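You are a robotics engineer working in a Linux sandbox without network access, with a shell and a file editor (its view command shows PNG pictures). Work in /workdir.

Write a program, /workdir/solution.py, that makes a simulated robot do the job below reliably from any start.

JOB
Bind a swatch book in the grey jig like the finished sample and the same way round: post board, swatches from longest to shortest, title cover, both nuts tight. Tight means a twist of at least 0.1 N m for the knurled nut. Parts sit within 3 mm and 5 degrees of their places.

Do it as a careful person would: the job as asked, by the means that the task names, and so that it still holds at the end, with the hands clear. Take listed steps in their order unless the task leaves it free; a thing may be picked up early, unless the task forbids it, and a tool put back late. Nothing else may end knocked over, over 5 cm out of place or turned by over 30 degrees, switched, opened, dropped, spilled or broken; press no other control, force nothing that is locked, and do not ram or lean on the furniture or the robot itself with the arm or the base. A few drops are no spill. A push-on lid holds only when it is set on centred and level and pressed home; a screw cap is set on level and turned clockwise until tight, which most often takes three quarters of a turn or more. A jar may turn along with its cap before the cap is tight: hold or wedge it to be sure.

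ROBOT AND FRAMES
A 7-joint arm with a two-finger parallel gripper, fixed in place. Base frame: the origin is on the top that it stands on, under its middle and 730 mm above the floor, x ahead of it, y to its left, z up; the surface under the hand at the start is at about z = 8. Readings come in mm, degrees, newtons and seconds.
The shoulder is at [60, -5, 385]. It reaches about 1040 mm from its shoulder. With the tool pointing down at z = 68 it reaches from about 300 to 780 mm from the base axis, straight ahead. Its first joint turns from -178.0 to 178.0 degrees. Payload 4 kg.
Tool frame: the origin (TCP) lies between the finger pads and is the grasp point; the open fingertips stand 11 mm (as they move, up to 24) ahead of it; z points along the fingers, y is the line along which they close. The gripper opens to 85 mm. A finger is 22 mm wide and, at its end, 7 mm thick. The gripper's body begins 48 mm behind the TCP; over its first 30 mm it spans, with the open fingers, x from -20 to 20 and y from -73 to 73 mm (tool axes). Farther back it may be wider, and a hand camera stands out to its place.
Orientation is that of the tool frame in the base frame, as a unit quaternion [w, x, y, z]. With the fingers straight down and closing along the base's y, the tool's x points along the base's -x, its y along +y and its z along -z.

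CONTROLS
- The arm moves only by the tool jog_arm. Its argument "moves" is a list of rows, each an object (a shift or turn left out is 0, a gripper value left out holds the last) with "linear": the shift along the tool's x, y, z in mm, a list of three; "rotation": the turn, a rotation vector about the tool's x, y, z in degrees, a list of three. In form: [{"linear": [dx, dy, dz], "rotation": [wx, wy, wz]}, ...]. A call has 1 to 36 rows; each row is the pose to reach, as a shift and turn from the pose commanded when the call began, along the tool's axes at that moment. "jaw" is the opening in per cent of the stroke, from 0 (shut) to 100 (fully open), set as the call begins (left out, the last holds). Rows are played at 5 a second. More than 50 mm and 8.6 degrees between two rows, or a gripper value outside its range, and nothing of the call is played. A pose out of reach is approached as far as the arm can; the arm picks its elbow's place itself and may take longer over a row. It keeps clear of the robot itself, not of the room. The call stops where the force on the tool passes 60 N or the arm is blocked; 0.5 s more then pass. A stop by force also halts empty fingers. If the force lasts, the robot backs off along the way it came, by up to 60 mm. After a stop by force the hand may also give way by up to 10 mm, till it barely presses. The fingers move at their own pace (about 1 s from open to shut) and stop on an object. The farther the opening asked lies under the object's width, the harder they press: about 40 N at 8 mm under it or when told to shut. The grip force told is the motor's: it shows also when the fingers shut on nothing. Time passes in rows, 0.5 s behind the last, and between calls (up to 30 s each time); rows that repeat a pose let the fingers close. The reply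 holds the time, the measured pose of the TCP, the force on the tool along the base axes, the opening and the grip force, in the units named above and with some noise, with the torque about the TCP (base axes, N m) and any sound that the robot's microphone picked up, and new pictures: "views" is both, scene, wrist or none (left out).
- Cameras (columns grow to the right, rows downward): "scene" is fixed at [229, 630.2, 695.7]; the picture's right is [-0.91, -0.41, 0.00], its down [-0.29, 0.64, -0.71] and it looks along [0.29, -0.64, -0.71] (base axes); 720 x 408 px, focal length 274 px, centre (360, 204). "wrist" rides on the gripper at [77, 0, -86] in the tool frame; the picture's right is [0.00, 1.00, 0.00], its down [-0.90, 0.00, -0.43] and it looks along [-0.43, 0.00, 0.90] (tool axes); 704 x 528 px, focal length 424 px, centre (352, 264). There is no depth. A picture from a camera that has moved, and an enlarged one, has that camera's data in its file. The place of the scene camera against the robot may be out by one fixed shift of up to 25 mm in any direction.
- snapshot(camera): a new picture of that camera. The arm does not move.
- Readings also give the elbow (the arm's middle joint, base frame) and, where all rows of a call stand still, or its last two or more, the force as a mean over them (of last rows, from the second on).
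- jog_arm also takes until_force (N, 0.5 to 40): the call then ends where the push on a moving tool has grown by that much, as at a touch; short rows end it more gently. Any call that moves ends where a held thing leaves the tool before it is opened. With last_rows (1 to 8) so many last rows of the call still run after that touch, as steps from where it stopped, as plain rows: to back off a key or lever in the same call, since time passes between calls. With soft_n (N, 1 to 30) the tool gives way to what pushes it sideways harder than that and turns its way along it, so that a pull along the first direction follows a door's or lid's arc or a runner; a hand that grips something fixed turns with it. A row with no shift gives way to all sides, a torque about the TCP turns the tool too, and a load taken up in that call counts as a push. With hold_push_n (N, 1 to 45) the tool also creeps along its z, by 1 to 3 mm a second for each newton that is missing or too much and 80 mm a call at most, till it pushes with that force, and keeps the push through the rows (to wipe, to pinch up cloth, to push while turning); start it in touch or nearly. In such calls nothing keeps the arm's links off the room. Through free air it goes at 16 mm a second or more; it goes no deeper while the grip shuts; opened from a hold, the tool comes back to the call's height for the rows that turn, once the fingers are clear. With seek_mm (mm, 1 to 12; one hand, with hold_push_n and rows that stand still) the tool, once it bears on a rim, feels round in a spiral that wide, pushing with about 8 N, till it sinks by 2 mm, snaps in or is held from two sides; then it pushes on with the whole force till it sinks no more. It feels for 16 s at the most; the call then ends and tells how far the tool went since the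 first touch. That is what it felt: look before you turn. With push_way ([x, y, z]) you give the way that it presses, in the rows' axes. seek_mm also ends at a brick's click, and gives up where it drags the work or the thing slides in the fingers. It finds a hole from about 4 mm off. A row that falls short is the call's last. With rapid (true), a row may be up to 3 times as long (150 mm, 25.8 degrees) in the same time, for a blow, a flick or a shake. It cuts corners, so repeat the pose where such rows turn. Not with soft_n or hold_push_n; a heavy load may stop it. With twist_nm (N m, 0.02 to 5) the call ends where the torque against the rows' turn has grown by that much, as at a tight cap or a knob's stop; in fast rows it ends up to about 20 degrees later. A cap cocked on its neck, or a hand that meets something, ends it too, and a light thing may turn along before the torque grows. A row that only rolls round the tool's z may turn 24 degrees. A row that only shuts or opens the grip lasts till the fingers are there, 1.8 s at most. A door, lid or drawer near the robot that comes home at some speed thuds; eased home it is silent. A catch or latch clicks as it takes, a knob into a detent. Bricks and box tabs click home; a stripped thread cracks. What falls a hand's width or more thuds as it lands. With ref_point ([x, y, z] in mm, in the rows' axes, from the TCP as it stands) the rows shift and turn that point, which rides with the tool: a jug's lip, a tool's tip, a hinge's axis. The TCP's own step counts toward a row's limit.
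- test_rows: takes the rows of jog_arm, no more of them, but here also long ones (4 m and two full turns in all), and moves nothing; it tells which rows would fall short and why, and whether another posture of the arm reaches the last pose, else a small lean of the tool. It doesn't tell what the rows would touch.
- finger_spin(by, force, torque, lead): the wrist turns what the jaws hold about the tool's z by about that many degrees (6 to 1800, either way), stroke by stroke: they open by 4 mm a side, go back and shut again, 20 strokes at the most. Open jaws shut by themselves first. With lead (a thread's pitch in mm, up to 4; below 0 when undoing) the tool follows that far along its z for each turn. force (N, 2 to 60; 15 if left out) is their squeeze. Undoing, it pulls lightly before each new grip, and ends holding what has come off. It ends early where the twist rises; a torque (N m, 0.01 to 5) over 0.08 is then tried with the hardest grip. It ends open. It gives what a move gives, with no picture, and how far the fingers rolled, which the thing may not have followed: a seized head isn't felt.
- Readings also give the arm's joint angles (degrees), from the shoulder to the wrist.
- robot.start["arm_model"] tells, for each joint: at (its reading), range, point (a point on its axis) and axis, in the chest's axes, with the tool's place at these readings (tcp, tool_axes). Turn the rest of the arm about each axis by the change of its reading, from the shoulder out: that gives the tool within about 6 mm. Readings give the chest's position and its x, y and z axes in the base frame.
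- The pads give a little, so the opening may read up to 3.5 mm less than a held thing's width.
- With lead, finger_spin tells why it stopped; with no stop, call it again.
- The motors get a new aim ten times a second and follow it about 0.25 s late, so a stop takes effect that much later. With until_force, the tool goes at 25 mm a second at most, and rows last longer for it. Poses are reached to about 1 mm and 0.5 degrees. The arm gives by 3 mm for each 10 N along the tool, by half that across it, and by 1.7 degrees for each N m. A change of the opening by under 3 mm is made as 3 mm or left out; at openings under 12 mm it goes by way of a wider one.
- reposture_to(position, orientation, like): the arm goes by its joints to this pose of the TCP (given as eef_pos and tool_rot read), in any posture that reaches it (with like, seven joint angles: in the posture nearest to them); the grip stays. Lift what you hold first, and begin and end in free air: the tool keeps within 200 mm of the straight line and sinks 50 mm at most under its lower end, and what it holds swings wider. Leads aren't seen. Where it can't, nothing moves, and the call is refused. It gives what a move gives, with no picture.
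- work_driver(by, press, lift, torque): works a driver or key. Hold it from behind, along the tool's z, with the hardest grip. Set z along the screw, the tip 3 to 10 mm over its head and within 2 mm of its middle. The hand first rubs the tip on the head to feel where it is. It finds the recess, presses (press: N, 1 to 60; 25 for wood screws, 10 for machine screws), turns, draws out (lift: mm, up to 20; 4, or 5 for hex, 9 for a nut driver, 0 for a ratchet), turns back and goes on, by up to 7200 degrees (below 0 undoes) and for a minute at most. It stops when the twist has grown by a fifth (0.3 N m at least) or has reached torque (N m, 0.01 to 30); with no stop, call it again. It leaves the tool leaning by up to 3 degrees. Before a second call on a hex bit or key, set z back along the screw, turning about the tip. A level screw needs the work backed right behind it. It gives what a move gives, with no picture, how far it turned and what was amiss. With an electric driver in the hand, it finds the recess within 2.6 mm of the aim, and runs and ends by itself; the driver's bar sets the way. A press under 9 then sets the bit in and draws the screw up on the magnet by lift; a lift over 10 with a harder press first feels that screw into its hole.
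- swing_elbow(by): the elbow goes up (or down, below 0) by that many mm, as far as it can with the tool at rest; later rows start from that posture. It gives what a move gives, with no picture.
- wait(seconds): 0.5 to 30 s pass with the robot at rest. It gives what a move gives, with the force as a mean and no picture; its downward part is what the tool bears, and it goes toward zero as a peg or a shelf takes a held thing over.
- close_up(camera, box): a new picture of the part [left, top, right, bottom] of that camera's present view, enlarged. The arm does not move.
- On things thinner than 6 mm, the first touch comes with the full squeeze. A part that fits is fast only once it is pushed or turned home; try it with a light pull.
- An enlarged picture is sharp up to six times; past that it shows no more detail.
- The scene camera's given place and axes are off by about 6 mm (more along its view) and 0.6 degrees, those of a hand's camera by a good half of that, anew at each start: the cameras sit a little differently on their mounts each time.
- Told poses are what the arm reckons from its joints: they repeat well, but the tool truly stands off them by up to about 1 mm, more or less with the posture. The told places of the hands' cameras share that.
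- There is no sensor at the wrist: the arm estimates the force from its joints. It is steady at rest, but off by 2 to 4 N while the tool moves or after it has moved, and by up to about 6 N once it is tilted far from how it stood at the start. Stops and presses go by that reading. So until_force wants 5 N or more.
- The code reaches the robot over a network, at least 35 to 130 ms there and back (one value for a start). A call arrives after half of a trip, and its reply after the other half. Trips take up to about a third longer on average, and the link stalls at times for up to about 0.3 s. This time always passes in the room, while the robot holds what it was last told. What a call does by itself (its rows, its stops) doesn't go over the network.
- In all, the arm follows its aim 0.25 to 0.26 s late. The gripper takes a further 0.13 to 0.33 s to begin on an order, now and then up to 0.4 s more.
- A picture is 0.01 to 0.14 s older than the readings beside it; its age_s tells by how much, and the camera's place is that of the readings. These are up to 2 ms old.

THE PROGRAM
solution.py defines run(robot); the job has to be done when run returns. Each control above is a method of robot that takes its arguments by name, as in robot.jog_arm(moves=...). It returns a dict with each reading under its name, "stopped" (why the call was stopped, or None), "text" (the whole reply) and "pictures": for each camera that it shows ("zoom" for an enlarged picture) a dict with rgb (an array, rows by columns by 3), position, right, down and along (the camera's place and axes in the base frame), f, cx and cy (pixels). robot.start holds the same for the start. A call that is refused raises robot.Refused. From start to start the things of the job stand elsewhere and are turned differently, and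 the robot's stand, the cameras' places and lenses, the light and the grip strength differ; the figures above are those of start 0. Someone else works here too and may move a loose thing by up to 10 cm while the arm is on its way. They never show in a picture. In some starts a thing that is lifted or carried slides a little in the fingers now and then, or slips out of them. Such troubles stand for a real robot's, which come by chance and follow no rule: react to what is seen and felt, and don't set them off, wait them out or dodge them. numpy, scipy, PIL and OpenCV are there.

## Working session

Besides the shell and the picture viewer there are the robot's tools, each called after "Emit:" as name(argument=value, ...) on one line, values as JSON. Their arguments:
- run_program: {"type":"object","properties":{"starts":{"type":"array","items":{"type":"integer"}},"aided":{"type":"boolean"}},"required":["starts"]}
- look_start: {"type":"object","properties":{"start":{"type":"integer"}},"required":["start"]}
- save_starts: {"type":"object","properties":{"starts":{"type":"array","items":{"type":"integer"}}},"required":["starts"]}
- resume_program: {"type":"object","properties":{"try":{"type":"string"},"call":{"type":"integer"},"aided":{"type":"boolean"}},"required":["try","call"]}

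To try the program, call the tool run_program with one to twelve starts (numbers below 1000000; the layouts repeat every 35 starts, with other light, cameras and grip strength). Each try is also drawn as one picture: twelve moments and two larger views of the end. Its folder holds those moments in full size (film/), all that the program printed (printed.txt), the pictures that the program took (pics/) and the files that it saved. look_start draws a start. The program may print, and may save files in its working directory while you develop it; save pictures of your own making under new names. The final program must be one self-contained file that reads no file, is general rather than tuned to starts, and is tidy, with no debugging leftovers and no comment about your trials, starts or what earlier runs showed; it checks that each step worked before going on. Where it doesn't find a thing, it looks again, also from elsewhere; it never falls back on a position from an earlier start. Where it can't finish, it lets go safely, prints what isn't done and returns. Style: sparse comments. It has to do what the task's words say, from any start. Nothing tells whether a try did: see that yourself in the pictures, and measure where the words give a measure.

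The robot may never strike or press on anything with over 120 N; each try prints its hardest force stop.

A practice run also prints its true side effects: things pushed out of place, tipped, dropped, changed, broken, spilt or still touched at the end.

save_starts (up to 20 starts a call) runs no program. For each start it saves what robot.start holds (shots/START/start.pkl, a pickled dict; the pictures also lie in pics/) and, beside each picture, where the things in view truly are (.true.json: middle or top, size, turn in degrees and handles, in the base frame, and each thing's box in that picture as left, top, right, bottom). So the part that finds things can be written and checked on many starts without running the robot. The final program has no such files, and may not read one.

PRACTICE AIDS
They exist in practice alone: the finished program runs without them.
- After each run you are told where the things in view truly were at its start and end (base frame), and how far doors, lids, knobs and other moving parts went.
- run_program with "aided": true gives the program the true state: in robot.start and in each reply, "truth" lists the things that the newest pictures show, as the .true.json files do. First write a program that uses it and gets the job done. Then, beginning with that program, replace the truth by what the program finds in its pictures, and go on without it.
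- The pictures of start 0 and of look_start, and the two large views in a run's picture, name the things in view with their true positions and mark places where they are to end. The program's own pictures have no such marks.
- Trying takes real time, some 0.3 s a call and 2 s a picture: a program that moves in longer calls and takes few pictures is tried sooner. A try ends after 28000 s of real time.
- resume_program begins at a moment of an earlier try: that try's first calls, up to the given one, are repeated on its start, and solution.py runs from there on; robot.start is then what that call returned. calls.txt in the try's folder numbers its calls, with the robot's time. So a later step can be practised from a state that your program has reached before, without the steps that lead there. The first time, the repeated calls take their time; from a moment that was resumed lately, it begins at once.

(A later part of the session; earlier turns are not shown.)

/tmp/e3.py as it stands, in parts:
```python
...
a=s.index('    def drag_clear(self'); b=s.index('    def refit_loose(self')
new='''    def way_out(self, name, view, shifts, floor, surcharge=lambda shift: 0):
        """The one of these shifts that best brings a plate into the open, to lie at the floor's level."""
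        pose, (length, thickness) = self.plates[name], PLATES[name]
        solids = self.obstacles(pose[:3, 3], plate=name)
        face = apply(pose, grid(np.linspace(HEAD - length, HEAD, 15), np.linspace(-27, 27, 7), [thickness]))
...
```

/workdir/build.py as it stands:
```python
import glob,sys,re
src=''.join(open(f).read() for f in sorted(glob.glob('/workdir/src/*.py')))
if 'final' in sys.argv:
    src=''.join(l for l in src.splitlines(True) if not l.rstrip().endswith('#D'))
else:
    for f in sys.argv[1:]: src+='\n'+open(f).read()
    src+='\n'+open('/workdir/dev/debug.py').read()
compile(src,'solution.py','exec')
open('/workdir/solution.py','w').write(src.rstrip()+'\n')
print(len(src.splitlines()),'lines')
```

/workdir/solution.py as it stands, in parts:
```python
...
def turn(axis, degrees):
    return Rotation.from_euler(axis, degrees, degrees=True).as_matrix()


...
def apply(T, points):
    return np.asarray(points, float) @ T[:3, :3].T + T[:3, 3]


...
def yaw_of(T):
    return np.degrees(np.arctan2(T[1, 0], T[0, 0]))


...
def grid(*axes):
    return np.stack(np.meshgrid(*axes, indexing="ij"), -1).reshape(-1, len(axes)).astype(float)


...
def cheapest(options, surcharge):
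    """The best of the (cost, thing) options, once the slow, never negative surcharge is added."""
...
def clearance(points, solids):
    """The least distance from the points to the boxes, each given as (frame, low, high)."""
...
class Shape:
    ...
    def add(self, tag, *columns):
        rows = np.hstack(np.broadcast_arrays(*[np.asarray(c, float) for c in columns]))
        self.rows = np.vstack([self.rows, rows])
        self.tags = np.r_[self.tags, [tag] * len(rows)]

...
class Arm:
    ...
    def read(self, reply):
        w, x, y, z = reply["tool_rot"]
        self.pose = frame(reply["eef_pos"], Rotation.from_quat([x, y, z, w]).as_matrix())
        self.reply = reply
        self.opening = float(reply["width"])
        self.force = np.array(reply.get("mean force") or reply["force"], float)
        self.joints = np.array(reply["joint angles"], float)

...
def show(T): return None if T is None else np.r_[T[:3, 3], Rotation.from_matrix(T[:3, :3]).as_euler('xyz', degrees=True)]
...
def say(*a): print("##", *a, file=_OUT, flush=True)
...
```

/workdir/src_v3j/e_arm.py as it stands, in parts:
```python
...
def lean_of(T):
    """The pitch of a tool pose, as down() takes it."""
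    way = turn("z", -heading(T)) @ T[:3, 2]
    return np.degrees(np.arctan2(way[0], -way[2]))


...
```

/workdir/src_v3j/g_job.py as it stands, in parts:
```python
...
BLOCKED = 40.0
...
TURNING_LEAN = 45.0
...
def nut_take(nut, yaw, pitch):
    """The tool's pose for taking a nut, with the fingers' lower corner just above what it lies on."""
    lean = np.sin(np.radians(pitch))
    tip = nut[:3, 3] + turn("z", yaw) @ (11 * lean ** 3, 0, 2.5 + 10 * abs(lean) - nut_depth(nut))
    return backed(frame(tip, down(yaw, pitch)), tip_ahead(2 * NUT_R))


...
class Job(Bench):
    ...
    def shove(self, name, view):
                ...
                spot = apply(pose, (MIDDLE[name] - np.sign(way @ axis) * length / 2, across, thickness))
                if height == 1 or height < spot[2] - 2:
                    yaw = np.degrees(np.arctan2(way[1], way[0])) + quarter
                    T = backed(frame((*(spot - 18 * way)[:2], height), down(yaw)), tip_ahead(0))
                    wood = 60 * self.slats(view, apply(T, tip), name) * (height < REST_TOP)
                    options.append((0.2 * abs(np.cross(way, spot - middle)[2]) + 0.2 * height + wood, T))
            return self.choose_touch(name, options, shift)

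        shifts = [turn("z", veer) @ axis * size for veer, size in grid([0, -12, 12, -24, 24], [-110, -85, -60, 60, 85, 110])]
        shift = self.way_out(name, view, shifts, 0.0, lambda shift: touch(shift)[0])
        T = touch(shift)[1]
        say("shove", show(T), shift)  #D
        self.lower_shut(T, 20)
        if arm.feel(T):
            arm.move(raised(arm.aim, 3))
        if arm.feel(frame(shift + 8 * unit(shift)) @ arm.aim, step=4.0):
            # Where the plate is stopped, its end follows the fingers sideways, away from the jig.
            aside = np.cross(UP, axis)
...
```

Emit:
run_program(starts=[77,78,79,80,81,82,83,84,85,86,87,88], aided=true)

```text
start 77: the program ran to its end; ended at 1001 s after 335 calls; force stops 0; side effects: none; picture: runs/061_start77/film.png
truly, at the start (base frame, mm): post board middle [445.0, 227.0, 29.0], turned 65.0 degrees; paper swatch middle [262.0, 96.0, 10.0], turned 173.0 degrees; paper swatch middle [728.0, 69.0, 10.0], turned -180.0 degrees; paper swatch middle [283.0, 263.0, 10.0], turned 173.0 degrees; paper swatch middle [729.0, -99.0, 10.0], turned -180.0 degrees; paper swatch middle [251.0, 13.0, 10.0], turned 173.0 degrees; paper swatch middle [728.0, 153.0, 10.0], turned -180.0 degrees; paper swatch middle [728.0, -15.0, 10.0], turned -180.0 degrees; title cover middle [273.0, 179.0, 10.0], turned 173.0 degrees; knurled nut middle [551.0, 190.0, 6.0], turned 110.0 degrees; knurled nut middle [559.0, 140.0, 6.0], turned -72.0 degrees; second left window handle middle [285.0, -279.0, 447.0], turned to 0.0 degrees (shut 0.0, open 90.0); finished sample middle [464.0, -83.0, 37.0], turned -177.0 degrees; second left window sash middle [539.0, -353.0, 585.0], turned to 0.0 degrees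 (shut 0.0, open 80.0)
truly, at the end (base frame, mm): post board middle [530.0, 90.0, 31.0], turned 180.0 degrees; paper swatch middle [535.0, 90.0, 13.0], turned 180.0 degrees; paper swatch middle [541.0, 90.0, 18.0], turned 180.0 degrees; paper swatch middle [545.0, 89.0, 22.0], turned 180.0 degrees; paper swatch middle [550.0, 90.0, 27.0], turned 179.0 degrees; paper swatch middle [556.0, 90.0, 31.0], turned 179.0 degrees; paper swatch middle [561.0, 89.0, 36.0], turned 180.0 degrees; paper swatch middle [566.0, 90.0, 40.0], turned 180.0 degrees; title cover middle [571.0, 90.0, 44.0], turned 179.0 degrees; knurled nut middle [601.0, 75.0, 51.0], turned 85.0 degrees; knurled nut middle [539.0, 75.0, 51.0], turned 129.0 degrees; finished sample middle [464.0, -83.0, 37.0], turned -177.0 degrees; slat rest middle [728.0, 27.0, 4.0], turned -180.0 degrees; slat rest middle [495.0, 274.0, 4.0], turned 172.0 degrees; slat rest middle [267.0, 138.0, 4.0], turned 173.0 degrees
truly, parts that move: second left window handle turns from 0 (shut) to 90 (open) degrees: 0 at the start, 0 to 0 on the way, 0 at the end; second left window sash turns from 0 (shut) to 80 (open) degrees: 0 at the start, 0 to 0 on the way, 0 at the end
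The swatch book is bound and both nuts are tight.

start 78: the program ran to its end; ended at 1426 s after 334 calls; force stops 0; side effects: none; picture: runs/061_start78/film.png
truly, at the start (base frame, mm): post board middle [609.0, -19.0, 29.0], turned -120.0 degrees; paper swatch middle [284.0, -239.0, 10.0], turned -161.0 degrees; paper swatch middle [764.0, -186.0, 10.0], turned 172.0 degrees; paper swatch middle [230.0, -80.0, 10.0], turned -161.0 degrees; paper swatch middle [742.0, -353.0, 10.0], turned 172.0 degrees; paper swatch middle [312.0, -318.0, 10.0], turned -161.0 degrees; paper swatch middle [775.0, -103.0, 10.0], turned 172.0 degrees; paper swatch middle [753.0, -270.0, 10.0], turned 172.0 degrees; title cover middle [257.0, -159.0, 10.0], turned -161.0 degrees; knurled nut middle [738.0, -18.0, 6.0], turned -5.0 degrees; knurled nut middle [421.0, 4.0, 6.0], turned 164.0 degrees; slat rest middle [530.0, 20.0, 4.0], turned -180.0 degrees
truly, at the end (base frame, mm): post board middle [530.0, -160.0, 31.0], turned 180.0 degrees; paper swatch middle [535.0, -160.0, 13.0], turned 180.0 degrees; paper swatch middle [540.0, -160.0, 18.0], turned 180.0 degrees; paper swatch middle [545.0, -160.0, 22.0], turned 180.0 degrees; paper swatch middle [550.0, -161.0, 27.0], turned 180.0 degrees; paper swatch middle [555.0, -160.0, 31.0], turned 179.0 degrees; paper swatch middle [560.0, -160.0, 36.0], turned 179.0 degrees; paper swatch middle [565.0, -160.0, 40.0], turned 179.0 degrees; title cover middle [571.0, -160.0, 44.0], turned 179.0 degrees; knurled nut middle [539.0, -175.0, 51.0], turned -35.0 degrees; knurled nut middle [601.0, -175.0, 51.0], turned 151.0 degrees; finished sample middle [503.0, -277.0, 37.0], turned -167.0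 degrees; slat rest middle [530.0, 20.0, 4.0], turned 180.0 degrees; slat rest middle [759.0, -228.0, 4.0], turned 172.0 degrees; slat rest middle [271.0, -198.0, 4.0], turned -161.0 degrees
truly, parts that move: second left window sash turns from 0 (shut) to 80 (open) degrees: 0 at the start, 0 to 0 on the way, 0 at the end
The swatch book is bound and both nuts are tight.

start 79: the program ran to its end; ended at 984 s after 349 calls; force stops 0; side effects: none; picture: runs/061_start79/film.png
truly, at the start (base frame, mm): post board middle [544.0, 152.0, 31.0], turned 105.0 degrees; paper swatch middle [257.0, 163.0, 10.0], turned 170.0 degrees; paper swatch middle [755.0, 103.0, 10.0], turned -180.0 degrees; paper swatch middle [287.0, 328.0, 10.0], turned 170.0 degrees; paper swatch middle [755.0, -65.0, 10.0], turned -180.0 degrees; paper swatch middle [242.0, 80.0, 10.0], turned 170.0 degrees; paper swatch middle [755.0, 187.0, 10.0], turned -180.0 degrees; paper swatch middle [755.0, 19.0, 10.0], turned -180.0 degrees; title cover middle [272.0, 246.0, 10.0], turned 170.0 degrees; knurled nut middle [383.0, 219.0, 6.0], turned -19.0 degrees; knurled nut middle [425.0, 199.0, 6.0], turned -65.0 degrees; second left window sash middle [539.0, -303.0, 585.0], turned to 0.0 degrees (shut 0.0, open 80.0); finished sample middle [524.0, -39.0, 37.0], turned 167.0 degrees
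truly, at the end (base frame, mm): post board middle [530.0, 140.0, 31.0], turned 180.0 degrees; paper swatch middle [534.0, 140.0, 13.0], turned 180.0 degrees; paper swatch middle [539.0, 140.0, 18.0], turned 180.0 degrees; paper swatch middle [544.0, 140.0, 22.0], turned 180.0 degrees; paper swatch middle [549.0, 139.0, 27.0], turned 180.0 degrees; paper swatch middle [554.0, 140.0, 31.0], turned 179.0 degrees; paper swatch middle [559.0, 140.0, 36.0], turned 179.0 degrees; paper swatch middle [564.0, 139.0, 40.0], turned 179.0 degrees; title cover middle [570.0, 140.0, 44.0], turned 179.0 degrees; knurled nut middle [539.0, 125.0, 51.0], turned 6.0 degrees; knurled nut middle [601.0, 125.0, 51.0], turned -153.0 degrees; finished sample middle [524.0, -39.0, 37.0], turned 167.0 degrees; slat rest middle [530.0, 320.0, 4.0], turned -180.0 degrees; slat rest middle [755.0, 61.0, 4.0], turned -180.0 degrees; slat rest middle [265.0, 205.0, 4.0], turned 170.0 degrees
truly, parts that move: second left window sash turns from 0 (shut) to 80 (open) degrees: 0 at the start, 0 to 0 on the way, 0 at the end
The swatch book is bound and both nuts are tight.

start 80: the program ran to its end; ended at 926 s after 299 calls; force stops 0; side effects: none; picture: runs/061_start80/film.png
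truly, at the start (base frame, mm): post board middle [520.0, 281.0, 31.0], turned -172.0 degrees; paper swatch middle [271.0, 141.0, 10.0], turned 159.0 degrees; paper swatch middle [736.0, 194.0, 10.0], turned -177.0 degrees; paper swatch middle [331.0, 298.0, 10.0], turned 159.0 degrees; paper swatch middle [745.0, 26.0, 10.0], turned -177.0 degrees; paper swatch middle [241.0, 63.0, 10.0], turned 159.0 degrees; paper swatch middle [732.0, 278.0, 10.0], turned -177.0 degrees; paper swatch middle [741.0, 110.0, 10.0], turned -177.0 degrees; title cover middle [301.0, 220.0, 10.0], turned 159.0 degrees; knurled nut middle [495.0, 204.0, 6.0], turned 2.0 degrees; knurled nut middle [435.0, 85.0, 6.0], turned 93.0 degrees; second left window handle middle [285.0, -229.0, 447.0], turned to 0.0 degrees (shut 0.0, open 90.0); finished sample middle [526.0, -40.0, 37.0], turned -175.0 degrees; second left window sash middle [539.0, -303.0, 585.0], turned to 0.0 degrees (shut 0.0, open 80.0)
truly, at the end (base frame, mm): post board middle [530.0, 140.0, 31.0], turned 180.0 degrees; paper swatch middle [535.0, 140.0, 13.0], turned 180.0 degrees; paper swatch middle [540.0, 140.0, 18.0], turned 180.0 degrees; paper swatch middle [545.0, 139.0, 22.0], turned 180.0 degrees; paper swatch middle [550.0, 140.0, 27.0], turned 180.0 degrees; paper swatch middle [555.0, 140.0, 31.0], turned 180.0 degrees; paper swatch middle [560.0, 140.0, 36.0], turned 180.0 degrees; paper swatch middle [564.0, 140.0, 40.0], turned 180.0 degrees; title cover middle [570.0, 140.0, 44.0], turned -180.0 degrees; knurled nut middle [539.0, 125.0, 51.0], turned -21.0 degrees; knurled nut middle [601.0, 125.0, 51.0], turned 21.0 degrees; finished sample middle [526.0, -40.0, 37.0], turned -175.0 degrees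; slat rest middle [508.0, 290.0, 4.0], turned -161.0 degrees; slat rest middle [739.0, 152.0, 4.0], turned -177.0 degrees; slat rest middle [286.0, 180.0, 4.0], turned 159.0 degrees
truly, parts that move: second left window handle turns from 0 (shut) to 90 (open) degrees: 0 at the start, 0 to 0 on the way, 0 at the end; second left window sash turns from 0 (shut) to 80 (open) degrees: 0 at the start, 0 to 0 on the way, 0 at the end
The swatch book is bound and both nuts are tight.

start 81: the program ran to its end; ended at 1092 s after 377 calls; force stops 0; side effects: none; picture: runs/061_start81/film.png
truly, at the start (base frame, mm): post board middle [555.0, 285.0, 31.0], turned 166.0 degrees; paper swatch middle [312.0, 106.0, 10.0], turned 179.0 degrees; paper swatch middle [763.0, 192.0, 10.0], turned 175.0 degrees; paper swatch middle [315.0, 274.0, 10.0], turned 179.0 degrees; paper swatch middle [749.0, 24.0, 10.0], turned 175.0 degrees; paper swatch middle [310.0, 22.0, 10.0], turned 179.0 degrees; paper swatch middle [769.0, 276.0, 10.0], turned 175.0 degrees; paper swatch middle [756.0, 108.0, 10.0], turned 175.0 degrees; title cover middle [313.0, 190.0, 10.0], turned 179.0 degrees; knurled nut middle [847.0, 334.0, 6.0], turned 164.0 degrees; knurled nut middle [483.0, 76.0, 6.0], turned -148.0 degrees; slat rest middle [498.0, 266.0, 4.0], turned -177.0 degrees; finished sample middle [503.0, -63.0, 37.0], turned 168.0 degrees; slat rest middle [759.0, 150.0, 4.0], turned 175.0 degrees; slat rest middle [313.0, 148.0, 4.0], turned 179.0 degrees
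truly, at the end (base frame, mm): post board middle [530.0, 140.0, 31.0], turned 180.0 degrees; paper swatch middle [535.0, 140.0, 13.0], turned 180.0 degrees; paper swatch middle [540.0, 140.0, 18.0], turned 180.0 degrees; paper swatch middle [545.0, 140.0, 22.0], turned 179.0 degrees; paper swatch middle [550.0, 140.0, 27.0], turned 179.0 degrees; paper swatch middle [555.0, 140.0, 31.0], turned 179.0 degrees; paper swatch middle [560.0, 140.0, 36.0], turned 179.0 degrees; paper swatch middle [565.0, 140.0, 40.0], turned 179.0 degrees; title cover middle [570.0, 139.0, 44.0], turned 180.0 degrees; knurled nut middle [539.0, 125.0, 51.0], turned 135.0 degrees; knurled nut middle [601.0, 125.0, 51.0], turned 168.0 degrees; slat rest middle [498.0, 266.0, 4.0], turned -178.0 degrees; finished sample middle [503.0, -63.0, 37.0], turned 168.0 degrees; slat rest middle [762.0, 153.0, 4.0], turned 175.0 degrees; slat rest middle [312.0, 148.0, 4.0], turned 179.0 degrees
truly, parts that move: second left window handle turns from 0 (shut) to 90 (open) degrees: 0 at the start, 0 to 0 on the way, 0 at the end; second left window sash turns from 0 (shut) to 80 (open) degrees: 0 at the start, 0 to 0 on the way, 0 at the end
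The swatch book is bound and both nuts are tight.

start 82: the program ran to its end; ended at 1011 s after 339 calls; force stops 0; side effects: none; picture: runs/061_start82/film.png
truly, at the start (base frame, mm): post board middle [512.0, 286.0, 31.0], turned 138.0 degrees; paper swatch middle [291.0, 134.0, 10.0], turned 180.0 degrees; paper swatch middle [760.0, 136.0, 10.0], turned 180.0 degrees; paper swatch middle [292.0, 302.0, 10.0], turned 180.0 degrees; paper swatch middle [760.0, -32.0, 10.0], turned 180.0 degrees; paper swatch middle [291.0, 50.0, 10.0], turned 180.0 degrees; paper swatch middle [760.0, 220.0, 10.0], turned 180.0 degrees; paper swatch middle [760.0, 52.0, 10.0], turned 180.0 degrees; title cover middle [291.0, 218.0, 10.0], turned 180.0 degrees; knurled nut middle [436.0, 73.0, 6.0], turned -144.0 degrees; knurled nut middle [651.0, 158.0, 6.0], turned 105.0 degrees; finished sample middle [535.0, -48.0, 37.0], turned -169.0 degrees; slat rest middle [760.0, 94.0, 4.0], turned 180.0 degrees; slat rest middle [559.0, 304.0, 4.0], turned 178.0 degrees; slat rest middle [291.0, 176.0, 4.0], turned 180.0 degrees; second left window handle middle [285.0, -229.0, 447.0], turned to 0.0 degrees (shut 0.0, open 90.0)
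truly, at the end (base frame, mm): post board middle [530.0, 140.0, 31.0], turned 180.0 degrees; paper swatch middle [534.0, 140.0, 13.0], turned 180.0 degrees; paper swatch middle [539.0, 140.0, 18.0], turned 180.0 degrees; paper swatch middle [545.0, 140.0, 22.0], turned 180.0 degrees; paper swatch middle [550.0, 140.0, 27.0], turned 180.0 degrees; paper swatch middle [555.0, 140.0, 31.0], turned 180.0 degrees; paper swatch middle [560.0, 140.0, 36.0], turned 179.0 degrees; paper swatch middle [565.0, 140.0, 40.0], turned 179.0 degrees; title cover middle [570.0, 140.0, 44.0], turned 180.0 degrees; knurled nut middle [601.0, 125.0, 51.0], turned -80.0 degrees; knurled nut middle [539.0, 125.0, 51.0], turned 64.0 degrees; finished sample middle [535.0, -48.0, 37.0], turned -169.0 degrees; slat rest middle [559.0, 304.0, 4.0], turned 178.0 degrees; slat rest middle [760.0, 96.0, 4.0], turned 180.0 degrees; slat rest middle [291.0, 176.0, 4.0], turned 180.0 degrees
truly, parts that move: second left window handle turns from 0 (shut) to 90 (open) degrees: 0 at the start, 0 to 0 on the way, 0 at the end; second left window sash turns from 0 (shut) to 80 (open) degrees: 0 at the start, 0 to 0 on the way, 0 at the end
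The swatch book is bound and both nuts are tight.

start 83: the program ran to its end; ended at 1014 s after 349 calls; force stops 0; side effects: none; picture: runs/061_start83/film.png
truly, at the start (base frame, mm): post board middle [426.0, 268.0, 28.0], turned 65.0 degrees; paper swatch middle [306.0, 102.0, 10.0], turned -171.0 degrees; paper swatch middle [781.0, 238.0, 10.0], turned 178.0 degrees; paper swatch middle [279.0, 268.0, 10.0], turned -171.0 degrees; paper swatch middle [774.0, 70.0, 10.0], turned 178.0 degrees; paper swatch middle [319.0, 19.0, 10.0], turned -171.0 degrees; paper swatch middle [785.0, 322.0, 10.0], turned 178.0 degrees; paper swatch middle [778.0, 154.0, 10.0], turned 178.0 degrees; title cover middle [292.0, 185.0, 10.0], turned -171.0 degrees; knurled nut middle [619.0, 193.0, 6.0], turned -101.0 degrees; knurled nut middle [562.0, 233.0, 6.0], turned -108.0 degrees; finished sample middle [521.0, -20.0, 37.0], turned -159.0 degrees; slat rest middle [299.0, 144.0, 4.0], turned -171.0 degrees; slat rest middle [530.0, 320.0, 4.0], turned -180.0 degrees
truly, at the end (base frame, mm): post board middle [530.0, 140.0, 31.0], turned 180.0 degrees; paper swatch middle [535.0, 140.0, 13.0], turned 180.0 degrees; paper swatch middle [540.0, 139.0, 18.0], turned -180.0 degrees; paper swatch middle [546.0, 140.0, 22.0], turned 180.0 degrees; paper swatch middle [551.0, 140.0, 27.0], turned -180.0 degrees; paper swatch middle [556.0, 140.0, 31.0], turned -180.0 degrees; paper swatch middle [561.0, 140.0, 36.0], turned -180.0 degrees; paper swatch middle [565.0, 140.0, 40.0], turned 179.0 degrees; title cover middle [571.0, 140.0, 44.0], turned 179.0 degrees; knurled nut middle [601.0, 125.0, 51.0], turned -146.0 degrees; knurled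 nut middle [539.0, 125.0, 51.0], turned -122.0 degrees; finished sample middle [521.0, -20.0, 37.0], turned -159.0 degrees; slat rest middle [530.0, 320.0, 4.0], turned -180.0 degrees; slat rest middle [299.0, 144.0, 4.0], turned -171.0 degrees; slat rest middle [779.0, 196.0, 4.0], turned 178.0 degrees
truly, parts that move: second left window sash turns from 0 (shut) to 80 (open) degrees: 0 at the start, 0 to 0 on the way, 0 at the end
The swatch book is bound and both nuts are tight.

start 84: the program ran to its end; ended at 979 s after 313 calls; force stops 0; side effects: none; picture: runs/061_start84/film.png
truly, at the start (base frame, mm): post board middle [448.0, -40.0, 31.0], turned -161.0 degrees; paper swatch middle [265.0, -208.0, 10.0], turned 179.0 degrees; paper swatch middle [710.0, -46.0, 10.0], turned -178.0 degrees; paper swatch middle [267.0, -40.0, 10.0], turned 179.0 degrees; paper swatch middle [715.0, -214.0, 10.0], turned -178.0 degrees; paper swatch middle [264.0, -292.0, 10.0], turned 179.0 degrees; paper swatch middle [707.0, 38.0, 10.0], turned -178.0 degrees; paper swatch middle [712.0, -130.0, 10.0], turned -178.0 degrees; title cover middle [266.0, -124.0, 10.0], turned 179.0 degrees; knurled nut middle [429.0, 62.0, 6.0], turned 28.0 degrees; knurled nut middle [583.0, 58.0, 6.0], turned -164.0 degrees
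truly, at the end (base frame, mm): post board middle [530.0, -160.0, 31.0], turned 180.0 degrees; paper swatch middle [535.0, -160.0, 13.0], turned 180.0 degrees; paper swatch middle [540.0, -160.0, 18.0], turned 180.0 degrees; paper swatch middle [545.0, -161.0, 22.0], turned 180.0 degrees; paper swatch middle [550.0, -161.0, 27.0], turned 180.0 degrees; paper swatch middle [555.0, -160.0, 31.0], turned 179.0 degrees; paper swatch middle [560.0, -160.0, 36.0], turned 179.0 degrees; paper swatch middle [565.0, -160.0, 40.0], turned 179.0 degrees; title cover middle [570.0, -160.0, 44.0], turned 180.0 degrees; knurled nut middle [601.0, -175.0, 51.0], turned -20.0 degrees; knurled nut middle [539.0, -175.0, 51.0], turned 146.0 degrees; slat rest middle [502.0, -18.0, 4.0], turned -176.0 degrees; finished sample middle [630.0, -338.0, 37.0], turned 178.0 degrees; slat rest middle [711.0, -88.0, 4.0], turned -178.0 degrees; slat rest middle [266.0, -165.0, 4.0], turned 179.0 degrees
The swatch book is bound and both nuts are tight.

start 85: the program ran to its end; ended at 900 s after 298 calls; force stops 0; side effects: none; picture: runs/061_start85/film.png
truly, at the start (base frame, mm): post board middle [528.0, 38.0, 31.0], turned 170.0 degrees; paper swatch middle [330.0, -237.0, 10.0], turned -179.0 degrees; paper swatch middle [710.0, -61.0, 10.0], turned -177.0 degrees; paper swatch middle [328.0, -69.0, 10.0], turned -179.0 degrees; paper swatch middle [719.0, -229.0, 10.0], turned -177.0 degrees; paper swatch middle [330.0, -321.0, 10.0], turned -179.0 degrees; paper swatch middle [706.0, 23.0, 10.0], turned -177.0 degrees; paper swatch middle [715.0, -145.0, 10.0], turned -177.0 degrees; title cover middle [329.0, -153.0, 10.0], turned -179.0 degrees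; knurled nut middle [816.0, -285.0, 6.0], turned 87.0 degrees; knurled nut middle [563.0, -56.0, 6.0], turned -152.0 degrees; slat rest middle [528.0, 38.0, 4.0], turned 170.0 degrees; slat rest middle [713.0, -103.0, 4.0], turned -177.0 degrees; slat rest middle [329.0, -195.0, 4.0], turned -179.0 degrees
truly, at the end (base frame, mm): post board middle [530.0, -160.0, 31.0], turned 180.0 degrees; paper swatch middle [535.0, -160.0, 13.0], turned 180.0 degrees; paper swatch middle [540.0, -161.0, 18.0], turned 180.0 degrees; paper swatch middle [545.0, -160.0, 22.0], turned 180.0 degrees; paper swatch middle [550.0, -161.0, 27.0], turned 180.0 degrees; paper swatch middle [555.0, -161.0, 31.0], turned 180.0 degrees; paper swatch middle [560.0, -160.0, 36.0], turned 180.0 degrees; paper swatch middle [565.0, -160.0, 40.0], turned 180.0 degrees; title cover middle [570.0, -160.0, 44.0], turned 180.0 degrees; knurled nut middle [539.0, -175.0, 51.0], turned 68.0 degrees; knurled nut middle [601.0, -175.0, 51.0], turned 177.0 degrees; finished sample middle [623.0, -341.0, 37.0], turned -175.0 degrees; slat rest middle [713.0, -104.0, 4.0], turned -177.0 degrees; slat rest middle [329.0, -195.0, 4.0], turned -179.0 degrees; slat rest middle [528.0, 38.0, 4.0], turned 170.0 degrees
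truly, parts that move: second left window handle turns from 0 (shut) to 90 (open) degrees: 0 at the start, 0 to 0 on the way, 0 at the end
The swatch book is bound and both nuts are tight.

start 86: the program ran to its end; ended at 964 s after 284 calls; force stops 0; side effects: none; picture: runs/061_start86/film.png
truly, at the start (base frame, mm): post board middle [463.0, 252.0, 29.0], turned 13.0 degrees; paper swatch middle [207.0, 152.0, 10.0], turned 165.0 degrees; paper swatch middle [702.0, 177.0, 10.0], turned -178.0 degrees; paper swatch middle [250.0, 315.0, 10.0], turned 165.0 degrees; paper swatch middle [709.0, 9.0, 10.0], turned -178.0 degrees; paper swatch middle [185.0, 71.0, 10.0], turned 165.0 degrees; paper swatch middle [699.0, 261.0, 10.0], turned -178.0 degrees; paper swatch middle [706.0, 93.0, 10.0], turned -178.0 degrees; title cover middle [229.0, 233.0, 10.0], turned 165.0 degrees; knurled nut middle [750.0, 347.0, 6.0], turned -5.0 degrees; knurled nut middle [602.0, 307.0, 6.0], turned 172.0 degrees; slat rest middle [436.0, 297.0, 4.0], turned -168.0 degrees; slat rest middle [218.0, 193.0, 4.0], turned 165.0 degrees
truly, at the end (base frame, mm): post board middle [480.0, 140.0, 31.0], turned 180.0 degrees; paper swatch middle [485.0, 140.0, 13.0], turned 180.0 degrees; paper swatch middle [491.0, 140.0, 18.0], turned 180.0 degrees; paper swatch middle [496.0, 140.0, 22.0], turned 180.0 degrees; paper swatch middle [501.0, 140.0, 27.0], turned 179.0 degrees; paper swatch middle [506.0, 140.0, 31.0], turned 179.0 degrees; paper swatch middle [511.0, 140.0, 36.0], turned 179.0 degrees; paper swatch middle [516.0, 140.0, 40.0], turned 180.0 degrees; title cover middle [521.0, 140.0, 44.0], turned 180.0 degrees; knurled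 nut middle [551.0, 125.0, 51.0], turned -142.0 degrees; knurled nut middle [489.0, 125.0, 51.0], turned -81.0 degrees; finished sample middle [456.0, 13.0, 37.0], turned 153.0 degrees; slat rest middle [436.0, 297.0, 4.0], turned -168.0 degrees; slat rest middle [704.0, 134.0, 4.0], turned -178.0 degrees; slat rest middle [218.0, 195.0, 4.0], turned 165.0 degrees
truly, parts that move: second left window sash turns from 0 (shut) to 80 (open) degrees: 0 at the start, 0 to 0 on the way, 0 at the end
The swatch book is bound and both nuts are tight.

start 87: the program ran to its end; ended at 984 s after 343 calls; force stops 0; side effects: none; picture: runs/061_start87/film.png
truly, at the start (base frame, mm): post board middle [524.0, 240.0, 29.0], turned -26.0 degrees; paper swatch middle [262.0, 113.0, 10.0], turned -179.0 degrees; paper swatch middle [714.0, 131.0, 10.0], turned 174.0 degrees; paper swatch middle [260.0, 281.0, 10.0], turned -179.0 degrees; paper swatch middle [695.0, -36.0, 10.0], turned 174.0 degrees; paper swatch middle [262.0, 29.0, 10.0], turned -179.0 degrees; paper swatch middle [724.0, 215.0, 10.0], turned 174.0 degrees; paper swatch middle [705.0, 48.0, 10.0], turned 174.0 degrees; title cover middle [261.0, 197.0, 10.0], turned -179.0 degrees; knurled nut middle [359.0, 265.0, 6.0], turned -4.0 degrees; knurled nut middle [443.0, 21.0, 6.0], turned 29.0 degrees; finished sample middle [410.0, -90.0, 37.0], turned -178.0 degrees; second left window sash middle [489.0, -353.0, 585.0], turned to 0.0 degrees (shut 0.0, open 80.0)
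truly, at the end (base frame, mm): post board middle [480.0, 90.0, 31.0], turned 180.0 degrees; paper swatch middle [484.0, 90.0, 13.0], turned 180.0 degrees; paper swatch middle [489.0, 90.0, 18.0], turned 180.0 degrees; paper swatch middle [495.0, 90.0, 22.0], turned 180.0 degrees; paper swatch middle [500.0, 90.0, 27.0], turned 180.0 degrees; paper swatch middle [505.0, 90.0, 31.0], turned 179.0 degrees; paper swatch middle [510.0, 90.0, 36.0], turned 180.0 degrees; paper swatch middle [515.0, 90.0, 40.0], turned 179.0 degrees; title cover middle [520.0, 90.0, 44.0], turned 179.0 degrees; knurled nut middle [489.0, 75.0, 51.0], turned -45.0 degrees; knurled nut middle [551.0, 75.0, 51.0], turned 122.0 degrees; finished sample middle [410.0, -90.0, 37.0], turned -178.0 degrees; slat rest middle [483.0, 290.0, 4.0], turned 179.0 degrees; slat rest middle [709.0, 89.0, 4.0], turned 174.0 degrees; slat rest middle [261.0, 155.0, 4.0], turned -179.0 degrees
truly, parts that move: second left window sash turns from 0 (shut) to 80 (open) degrees: 0 at the start, 0 to 0 on the way, 0 at the end
The swatch book is bound and both nuts are tight.

start 88: the program ran to its end; ended at 867 s after 278 calls; force stops 0; side effects: none; picture: runs/061_start88/film.png
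truly, at the start (base frame, mm): post board middle [496.0, 303.0, 31.0], turned 165.0 degrees; paper swatch middle [257.0, 139.0, 10.0], turned 180.0 degrees; paper swatch middle [770.0, 184.0, 10.0], turned -176.0 degrees; paper swatch middle [258.0, 307.0, 10.0], turned 180.0 degrees; paper swatch middle [783.0, 16.0, 10.0], turned -176.0 degrees; paper swatch middle [257.0, 55.0, 10.0], turned 180.0 degrees; paper swatch middle [763.0, 267.0, 10.0], turned -176.0 degrees; paper swatch middle [776.0, 100.0, 10.0], turned -176.0 degrees; title cover middle [258.0, 223.0, 10.0], turned 180.0 degrees; knurled nut middle [624.0, 68.0, 6.0], turned -151.0 degrees; knurled nut middle [432.0, -1.0, 6.0], turned -17.0 degrees; second left window handle middle [285.0, -229.0, 447.0], turned to 0.0 degrees (shut 0.0, open 90.0); second left window sash middle [539.0, -303.0, 585.0], turned to 0.0 degrees (shut 0.0, open 80.0); finished sample middle [574.0, -47.0, 37.0], turned -171.0 degrees
truly, at the end (base frame, mm): post board middle [530.0, 140.0, 31.0], turned 180.0 degrees; paper swatch middle [535.0, 140.0, 13.0], turned 180.0 degrees; paper swatch middle [540.0, 140.0, 18.0], turned 179.0 degrees; paper swatch middle [545.0, 140.0, 22.0], turned 180.0 degrees; paper swatch middle [550.0, 140.0, 27.0], turned 179.0 degrees; paper swatch middle [555.0, 140.0, 31.0], turned 180.0 degrees; paper swatch middle [560.0, 141.0, 36.0], turned 180.0 degrees; paper swatch middle [565.0, 141.0, 40.0], turned 180.0 degrees; title cover middle [570.0, 141.0, 44.0], turned 180.0 degrees; knurled nut middle [601.0, 125.0, 51.0], turned -169.0 degrees; knurled nut middle [539.0, 125.0, 51.0], turned -26.0 degrees; finished sample middle [574.0, -47.0, 37.0], turned -171.0 degrees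; slat rest middle [518.0, 319.0, 4.0], turned -167.0 degrees; slat rest middle [773.0, 142.0, 4.0], turned -176.0 degrees; slat rest middle [258.0, 181.0, 4.0], turned 180.0 degrees
truly, parts that move: second left window handle turns from 0 (shut) to 90 (open) degrees: 0 at the start, 0 to 0 on the way, 0 at the end; second left window sash turns from 0 (shut) to 80 (open) degrees: 0 at the start, 0 to 0 on the way, 0 at the end
The swatch book is bound and both nuts are tight.
```

```bash
cd /workdir && grep -c INJECTED runs/061_start*/log.txt | tr '\n' ' '; echo; python3 build.py final && cat > dev/lint.py <<'EOF'
import ast, builtins, collections, re, sys, tokenize, io
src = open('/workdir/solution.py').read(); tree = ast.parse(src)
loads = collections.Counter(n.id for n in ast.walk(tree) if isinstance(n, ast.Name) and isinstance(n.ctx, ast.Load))
attrs = collections.Counter(n.attr for n in ast.walk(tree) if isinstance(n, ast.Attribute) and isinstance(n.ctx, ast.Load))
top = set()
for n in tree.body:
    if isinstance(n, (ast.FunctionDef, ast.ClassDef)): top.add(n.name)
    elif isinstance(n, (ast.Import, ast.ImportFrom)): top |= {(a.asname or a.name).split('.')[0] for a in n.names}
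    else: top |= {m.id for m in ast.walk(n) if isinstance(m, ast.Name) and isinstance(m.ctx, ast.Store)}
print('unused top', sorted(t for t in top if not loads[t]))
for c in [n for n in tree.body if isinstance(n, ast.ClassDef)]:
    print(c.name, 'unused methods', [f.name for f in c.body if isinstance(f, ast.FunctionDef) and not attrs[f.name] and not f.name.startswith('__')])
print('attrs only stored', sorted({n.attr for n in ast.walk(tree) if isinstance(n, ast.Attribute) and isinstance(n.ctx, ast.Store)} - set(attrs)))
def funcs(t):
    for n in t.body:
        if isinstance(n, ast.FunctionDef): yield n
        elif isinstance(n, ast.ClassDef): yield from funcs(n)
for f in funcs(tree):
    st = {n.id for n in ast.walk(f) if isinstance(n, ast.Name) and isinstance(n.ctx, ast.Store)}
    st |= {n.arg for n in ast.walk(f) if isinstance(n, ast.arg)} | {n.name for n in ast.walk(f) if isinstance(n, (ast.FunctionDef, ast.ExceptHandler)) and n is not f and n.name}
    ld = {n.id for n in ast.walk(f) if isinstance(n, ast.Name) and isinstance(n.ctx, ast.Load)}
    if st - ld - {'_', 'self'}: print('unused local', f.name, st - ld - {'_', 'self'})
    if ld - st - top - set(dir(builtins)): print('UNDEFINED', f.name, ld - st - top - set(dir(builtins)))
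print('longest line', max(map(len, src.splitlines())), 'over 125:', [i + 1 for i, l in enumerate(src.splitlines()) if len(l) > 125])
print('suspect', [l for l in src.splitlines() if re.search(r'\b(say|show|note|truth|pickle|open|imwrite|sleep|debug|TODO)\b\s*[(\[]|#D|truth', l)])
print('prints', [l.strip() for l in src.splitlines() if 'print(' in l])
for t in tokenize.generate_tokens(io.StringIO(src).readline):
    if t.type == tokenize.COMMENT: print(t.start[0], t.string)
EOF
python3 dev/lint.py; sed -n 1,60p solution.py
```

```text
runs/061_start77/log.txt:4 runs/061_start78/log.txt:6 runs/061_start79/log.txt:6 runs/061_start80/log.txt:3 runs/061_start81/log.txt:4 runs/061_start82/log.txt:6 runs/061_start83/log.txt:5 runs/061_start84/log.txt:3 runs/061_start85/log.txt:4 runs/061_start86/log.txt:4 runs/061_start87/log.txt:5 runs/061_start88/log.txt:2 
2143 lines
unused top ['_', 'run']
Trouble unused methods []
Shape unused methods []
Camera unused methods []
View unused methods []
Edges unused methods []
Fit unused methods []
Plan unused methods []
PlateFit unused methods []
JigFit unused methods []
NutFit unused methods []
Arm unused methods []
Bench unused methods []
Job unused methods []
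attrs only stored ['force']
unused local best_yaw {'cost'}
longest line 126 over 125: [1495, 1976]
suspect []
prints ['print("The swatch book is bound and both nuts are tight.")', 'print(f"Stopped because {trouble}. Not done: {\', \'.join(left)}.")']
27 # Length and thickness, in the order of binding.
43 # Hue, its spread, and the least saturation that is left in full sun.
60 # ---------------------------------------------------------------- geometry
190 # ---------------------------------------------------------------- shapes
251 # An edge is blurred by the next one where the face between them is a few pixels wide.
361 # ---------------------------------------------------------------- pictures and edge fitting
448 # Burnt-out pixels have to stay white.
472 # Orange turns yellow only as it burns out.
609 # ---------------------------------------------------------------- finding things
705 # How far a fitted pose may stray, as firmness of its shifts and turns.
718 # From close by, both ends may lie outside the picture.
750 # A plate's shape fits onto a longer one's face far better than the other way round.
899 # A fit may lock onto a ridge, and the nut may have rolled or be propped up.
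955 # ---------------------------------------------------------------- the arm
1034 # The elbow swings against the hand's roll.
1047 # The aim stays on the rows' line, however far the arm gives.
1060 # A long roll has to go the way that the last joint allows.
1125 # ---------------------------------------------------------------- what stands where
1150 # Places where a closer look did not show what was sought.
1326 # Of the fits on one line of sight the best counts, and a flat one on the table is likeliest.
1357 # ---------------------------------------------------------------- the job
1452 # ------------------------------------------------------------ flat parts
1555 # A rest may follow the plate, so there the drag is short and light.
1559 # Pressing low spares a rest under the plate, but the fingers slide off a slope unless they press high.
1597 # Where the plate is stopped, its end follows the fingers sideways, away from the jig.
1651 # The fingertips move ahead as they shut, so the open ones feel that much deeper.
1778 # What the fingers have felt at its level need not be seen as exactly.
1819 # ------------------------------------------------------------ nuts
1917 # The nut's frame is set square to the fingers, with z up or else away from the camera.
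1929 # The wrist may flip over if the hand rolls far while it leans.
1999 # A nut that the thread has caught would lift the book with it.
2010 # It slid down the post: the thread only starts from the nut's other face.
2077 # Weak pads slide over a nut that is down before the twist asked for is reached.
2094 # ------------------------------------------------------------ the whole
"""Binds the swatch book: post board into the jig, swatches, title cover, two nuts.

Lengths are in mm and angles in degrees. A flat part's frame lies on its underside, midway
between its holes or posts, with x towards the bound end (the head). A nut's frame lies in its
middle, with z along its hole. A grip is the tool's pose in the frame of the thing held.
"""
from contextlib import suppress
from itertools import product

import cv2
import numpy as np
from numpy.linalg import inv, norm
from scipy.spatial.transform import Rotation

WIDTH = 54.0
HEAD = 47.0
PINS = np.array([[31.0, -15.0], [-31.0, -15.0]])
HOLE_R = 3.2
POST_R = 3.0
POST_TOP = 46.0
NUT_R = 9.68
NUT_H = 11.0
REST_TOP = 8.0
JIG_TOP = 8.0
SAMPLE_BASE = 25.0

# Length and thickness, in the order of binding.
PLATES = {
    "post board": (174.0, 3.0),
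    "purple swatch": (164.0, 4.5),
    "blue swatch": (154.0, 4.5),
    "green swatch": (144.0, 4.5),
    "yellow swatch": (134.0, 4.5),
    "orange swatch": (124.0, 4.5),
    "pink swatch": (114.0, 4.5),
    "red swatch": (104.0, 4.5),
    "title cover": (94.0, 3.0),
}
BOARD, *SWATCHES, COVER = PLATES
LEVEL = dict(zip(PLATES, np.cumsum([0.0] + [t for _, t in PLATES.values()])))
MIDDLE = {name: HEAD - length / 2 for name, (length, _) in PLATES.items()}
BOOK_TOP = LEVEL[COVER] + PLATES[COVER][1]
# Hue, its spread, and the least saturation that is left in full sun.
COLOURS = {
    "purple swatch": (-88, 25, 0.2),
    "blue swatch": (-143, 22, 0.25),
    "green swatch": (134, 28, 0.2),
    "yellow swatch": (65, 22, 0.0),
    "orange swatch": (45, 22, 0.12),
    "pink swatch": (-35, 30, 0.0),
    "red swatch": (-3, 15, 0.35),
}
UP = np.array([0.0, 0.0, 1.0])


class Trouble(Exception):
    """A step did not work."""


# ---------------------------------------------------------------- geometry
```

```bash
cd /workdir && sed -n '1495p;1976p' solution.py; sed -n '/def best_yaw/,/^$/p' src/g_job.py; grep -n "\.force\b" src/*.py dev/debug.py | cut -c1-160; sed -n '/def sight_screwed/,/def recover/p' src/g_job.py | grep -v '#D$'
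```

```text
                cost += BLOCKED * (ends[:, 2].min() < -1 or clearance(np.vstack([ends, apply(shallow, hand)]), solids) < -0.4)
        takes = [nut_take(nut, yaw_of(spot), a) for a in np.linspace(lean_of(arm.aim), -TURNING_LEAN * np.sign(quarters), 12)]
    def best_yaw(self, place, *tools):
        """The frame at that place, turned so that the tool poses given in it are easy and clear."""
        solids = self.obstacles(place) + [TABLE]
        hand = np.vstack([apply(T, hand_points(NUT_OPENING)) for T in tools])
        options = []
        for yaw in range(-180, 180, 15):
            spot = flat(*place, yaw_of(self.book) + yaw)
            strain = self.arm.strain(*[raised(spot @ T, by) for T in tools for by in (0, 40)])
            options.append((6 * strain + 100 * (strain > 1) + 0.01 * abs(self.arm.roll_of(spot @ tools[0])), spot))
        high = hand[hand[:, 2] > 8]
        cost, spot = cheapest(options, lambda spot: 3 * np.clip(6 - clearance(apply(spot, high), solids), 0, 30))
        say("yaw", show(spot), round(cost, 1))  #D
        return spot

src/e_arm.py:63:        self.force = np.array(reply.get("mean force") or reply["force"], float)
    def sight_screwed(self, k):
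        """The pose of the nut on this post, or None if there is none."""
        seat = self.book @ frame((*PINS[k], BOOK_TOP + NUT_H / 2))
        self.arm.rise(105)
        views = [self.arm.look(seat @ frame((x, 0, 62), down(0)), opening=60) for x in (-45, 0)]
        fit = max((NutFit(raised(seat, z), views, firmness((2, 2, 3), 0.3), 1.0) for z in (0, 2, 4, 6)),
                  key=lambda fit: fit.score("rim"))
        return fit.pose if fit.score("rim") > FAIR and norm((fit.pose - seat)[:2, 3]) < 3 else None

    def gap_under(self, nut):
        return nut[2, 3] - NUT_H / 2 - JIG_TOP - BOOK_TOP

    def reach_for(self, nut, roll=0.0):
        arm = self.arm
        T = nut_take(levelled(nut, nut[2, 3] - min(self.gap_under(nut), 0)), arm.bearing(nut[:3, 3]) + roll, 0)
        self.unwind()
        arm.rise(T[2, 3] + 22)
        arm.move(raised(T, 22), opening=NUT_OPENING + 4, hold=2)
        arm.move(raised(T, 14))
        if arm.feel(arm.trimmed(T)) and arm.aim[2, 3] > T[2, 3] + 3:
            raise Trouble("something is in the way beside the post")

    def run_down(self, nut):
        """Spins the nut until it resists; tells whether it did."""
        self.reach_for(nut)
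        for _ in range(2 + int(max(self.gap_under(nut), 0) / 2)):
            self.arm.spin(1800, TWIST)
            if self.arm.reply["stopped"]:
                return True
        return False

    def take_off(self, nut):
        """Unscrews a nut that does not run down; returns the grip."""
        arm = self.arm
        self.reach_for(nut)
        for _ in range(5):
            arm.spin(-1800, 1.0)
            if arm.holds():
                arm.move(raised(arm.aim, NUT_LIFT), step=5)
                return nut_take(np.eye(4), 0, 0)
            if arm.reply["stopped"]:
                break
        raise Trouble("the nut does not come off the post")

    def screw_on(self, k):
        nut = self.sight_screwed(k) if self.round else None
        for anew in (False, False, True, False):
            was_down = nut is not None and self.gap_under(nut) < NUT_DOWN
            if nut is None or (anew and not was_down):
                nut = self.start_nut(k, self.pick_nut() if nut is None else self.take_off(nut))
            resists = self.run_down(nut)
            self.let_go(NUT_OPENING + 4)
            nut = self.sight_screwed(k)
            # Weak pads slide over a nut that is down before the twist asked for is reached.
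            if nut is not None and self.gap_under(nut) < NUT_DOWN and (resists or was_down):
                self.screwed[k] = nut
                return
        raise Trouble("the nut does not screw down")

    def snug(self, k):
        """Twists with the hardest grip until the pads slide over the knurling."""
        arm = self.arm
        self.reach_for(self.screwed[k], -20)
        arm.grip(0)
        if not arm.holds():
            raise Trouble("the fingers missed the nut")
        arm.move(arm.aim @ flat(0, 0, 0, 50), free=False, swing=3)
        self.let_go(NUT_OPENING + 4)
        self.tight.append(k)

    # ------------------------------------------------------------ the whole

    def recover(self):
```

```bash
cd /workdir && python3 - <<'EOF'
import sys; sys.path.insert(0,'/workdir/dev'); from ed import *
sub('e_arm.py','''        self.force = np.array(reply.get("mean force") or reply["force"], float)
''','')
sub('g_job.py','''        cost, spot = cheapest(options, lambda spot: 3 * np.clip(6 - clearance(apply(spot, high), solids), 0, 30))
        say("yaw", show(spot), round(cost, 1))  #D
        return spot
''','''        return cheapest(options, lambda spot: 3 * np.clip(6 - clearance(apply(spot, high), solids), 0, 30))[1]
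''')
sub('g_job.py','''                cost += BLOCKED * (ends[:, 2].min() < -1 or clearance(np.vstack([ends, apply(shallow, hand)]), solids) < -0.4)
''','''                if ends[:, 2].min() < -1 or clearance(np.vstack([ends, apply(shallow, hand)]), solids) < -0.4:
                    cost += BLOCKED
''')
sub('g_job.py','''        takes = [nut_take(nut, yaw_of(spot), a) for a in np.linspace(lean_of(arm.aim), -TURNING_LEAN * np.sign(quarters), 12)]
''','''        leans = np.linspace(lean_of(arm.aim), -TURNING_LEAN * np.sign(quarters), 12)
        takes = [nut_take(nut, yaw_of(spot), lean) for lean in leans]
''')
sub('g_job.py','''        shifts = [turn("z", veer) @ axis * size for veer, size in grid([0, -12, 12, -24, 24], [-110, -85, -60, 60, 85, 110])]
''','''        sizes = [-110, -85, -60, 60, 85, 110]
        shifts = [turn("z", veer) @ axis * size for veer, size in grid([0, -12, 12, -24, 24], sizes)]
''')
EOF
sed -n '/def regrip_nut/,/^$/p' src/g_job.py; python3 build.py final && python3 dev/lint.py | head -22 | grep -v "unused methods \[\]"; rm -rf src_v3k; cp -r src src_v3k; cp solution.py final_v3k.py; md5sum solution.py
```

```text
    def regrip_nut(self, grip):
        """Sets the nut on the cover, flat or on its side, and swings the loosened fingers round it towards upright."""
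        arm, lean = self.arm, lean_of(grip)
        quarters = np.sign(lean) * ((abs(lean) + 35) // 90)
        rest = frame((NUT_R if quarters % 2 else NUT_H / 2) * UP, turn("y", 90 * quarters))
        leans = (-TURNING_LEAN, 0, TURNING_LEAN) if quarters else (0,)
        spot = self.best_yaw(apply(self.book, (0, 8, BOOK_TOP)), rest @ grip, *[nut_take(rest, 0, a) for a in leans])
        nut = spot @ rest
        grip = self.held_nut(grip, arm.look(*self.route(raised(nut, NUT_LIFT) @ grip), step=25, swing=6))
        arm.move(raised(nut, 6) @ grip, step=8)
        arm.feel(arm.trimmed(raised(nut, -1.5) @ grip), step=1.5)
        self.way_back = None
        arm.grip(2 * NUT_R + 6)
        leans = np.linspace(lean_of(arm.aim), -TURNING_LEAN * np.sign(quarters), 12)
        takes = [nut_take(nut, yaw_of(spot), lean) for lean in leans]
        arm.move(*takes, swing=5)
        arm.move(arm.trimmed(takes[-1]), hold=1)
        self.grasp_nut()
        grip = inv(nut) @ arm.pose
        self.lift(NUT_LIFT)
        return grip

2144 lines
unused top ['_', 'run']
attrs only stored []
longest line 125 over 125: []
suspect []
prints ['print("The swatch book is bound and both nuts are tight.")', 'print(f"Stopped because {trouble}. Not done: {\', \'.join(left)}.")']
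27 # Length and thickness, in the order of binding.
43 # Hue, its spread, and the least saturation that is left in full sun.
60 # ---------------------------------------------------------------- geometry
190 # ---------------------------------------------------------------- shapes
7a59ae17c4e07e51c261d56ceac2038d  solution.py
```

```bash
cd /workdir && python3 - <<'EOF'
import sys; sys.path.insert(0,'/workdir/dev'); from ed import *
sub('g_job.py','''        leans = np.linspace(lean_of(arm.aim), -TURNING_LEAN * np.sign(quarters), 12)
        takes = [nut_take(nut, yaw_of(spot), lean) for lean in leans]
''','''        arc = np.linspace(lean_of(arm.aim), -TURNING_LEAN * np.sign(quarters), 12)
        takes = [nut_take(nut, yaw_of(spot), a) for a in arc]
''')
EOF
python3 build.py final && python3 dev/lint.py | grep -i "undefined\|unused local\|suspect"; rm -rf src_v3k; cp -r src src_v3k; cp solution.py final_v3k.py; md5sum solution.py
```

```text
2144 lines
suspect []
c93ac28f6edcb1f1d96e2eff94c1ac13  solution.py
```

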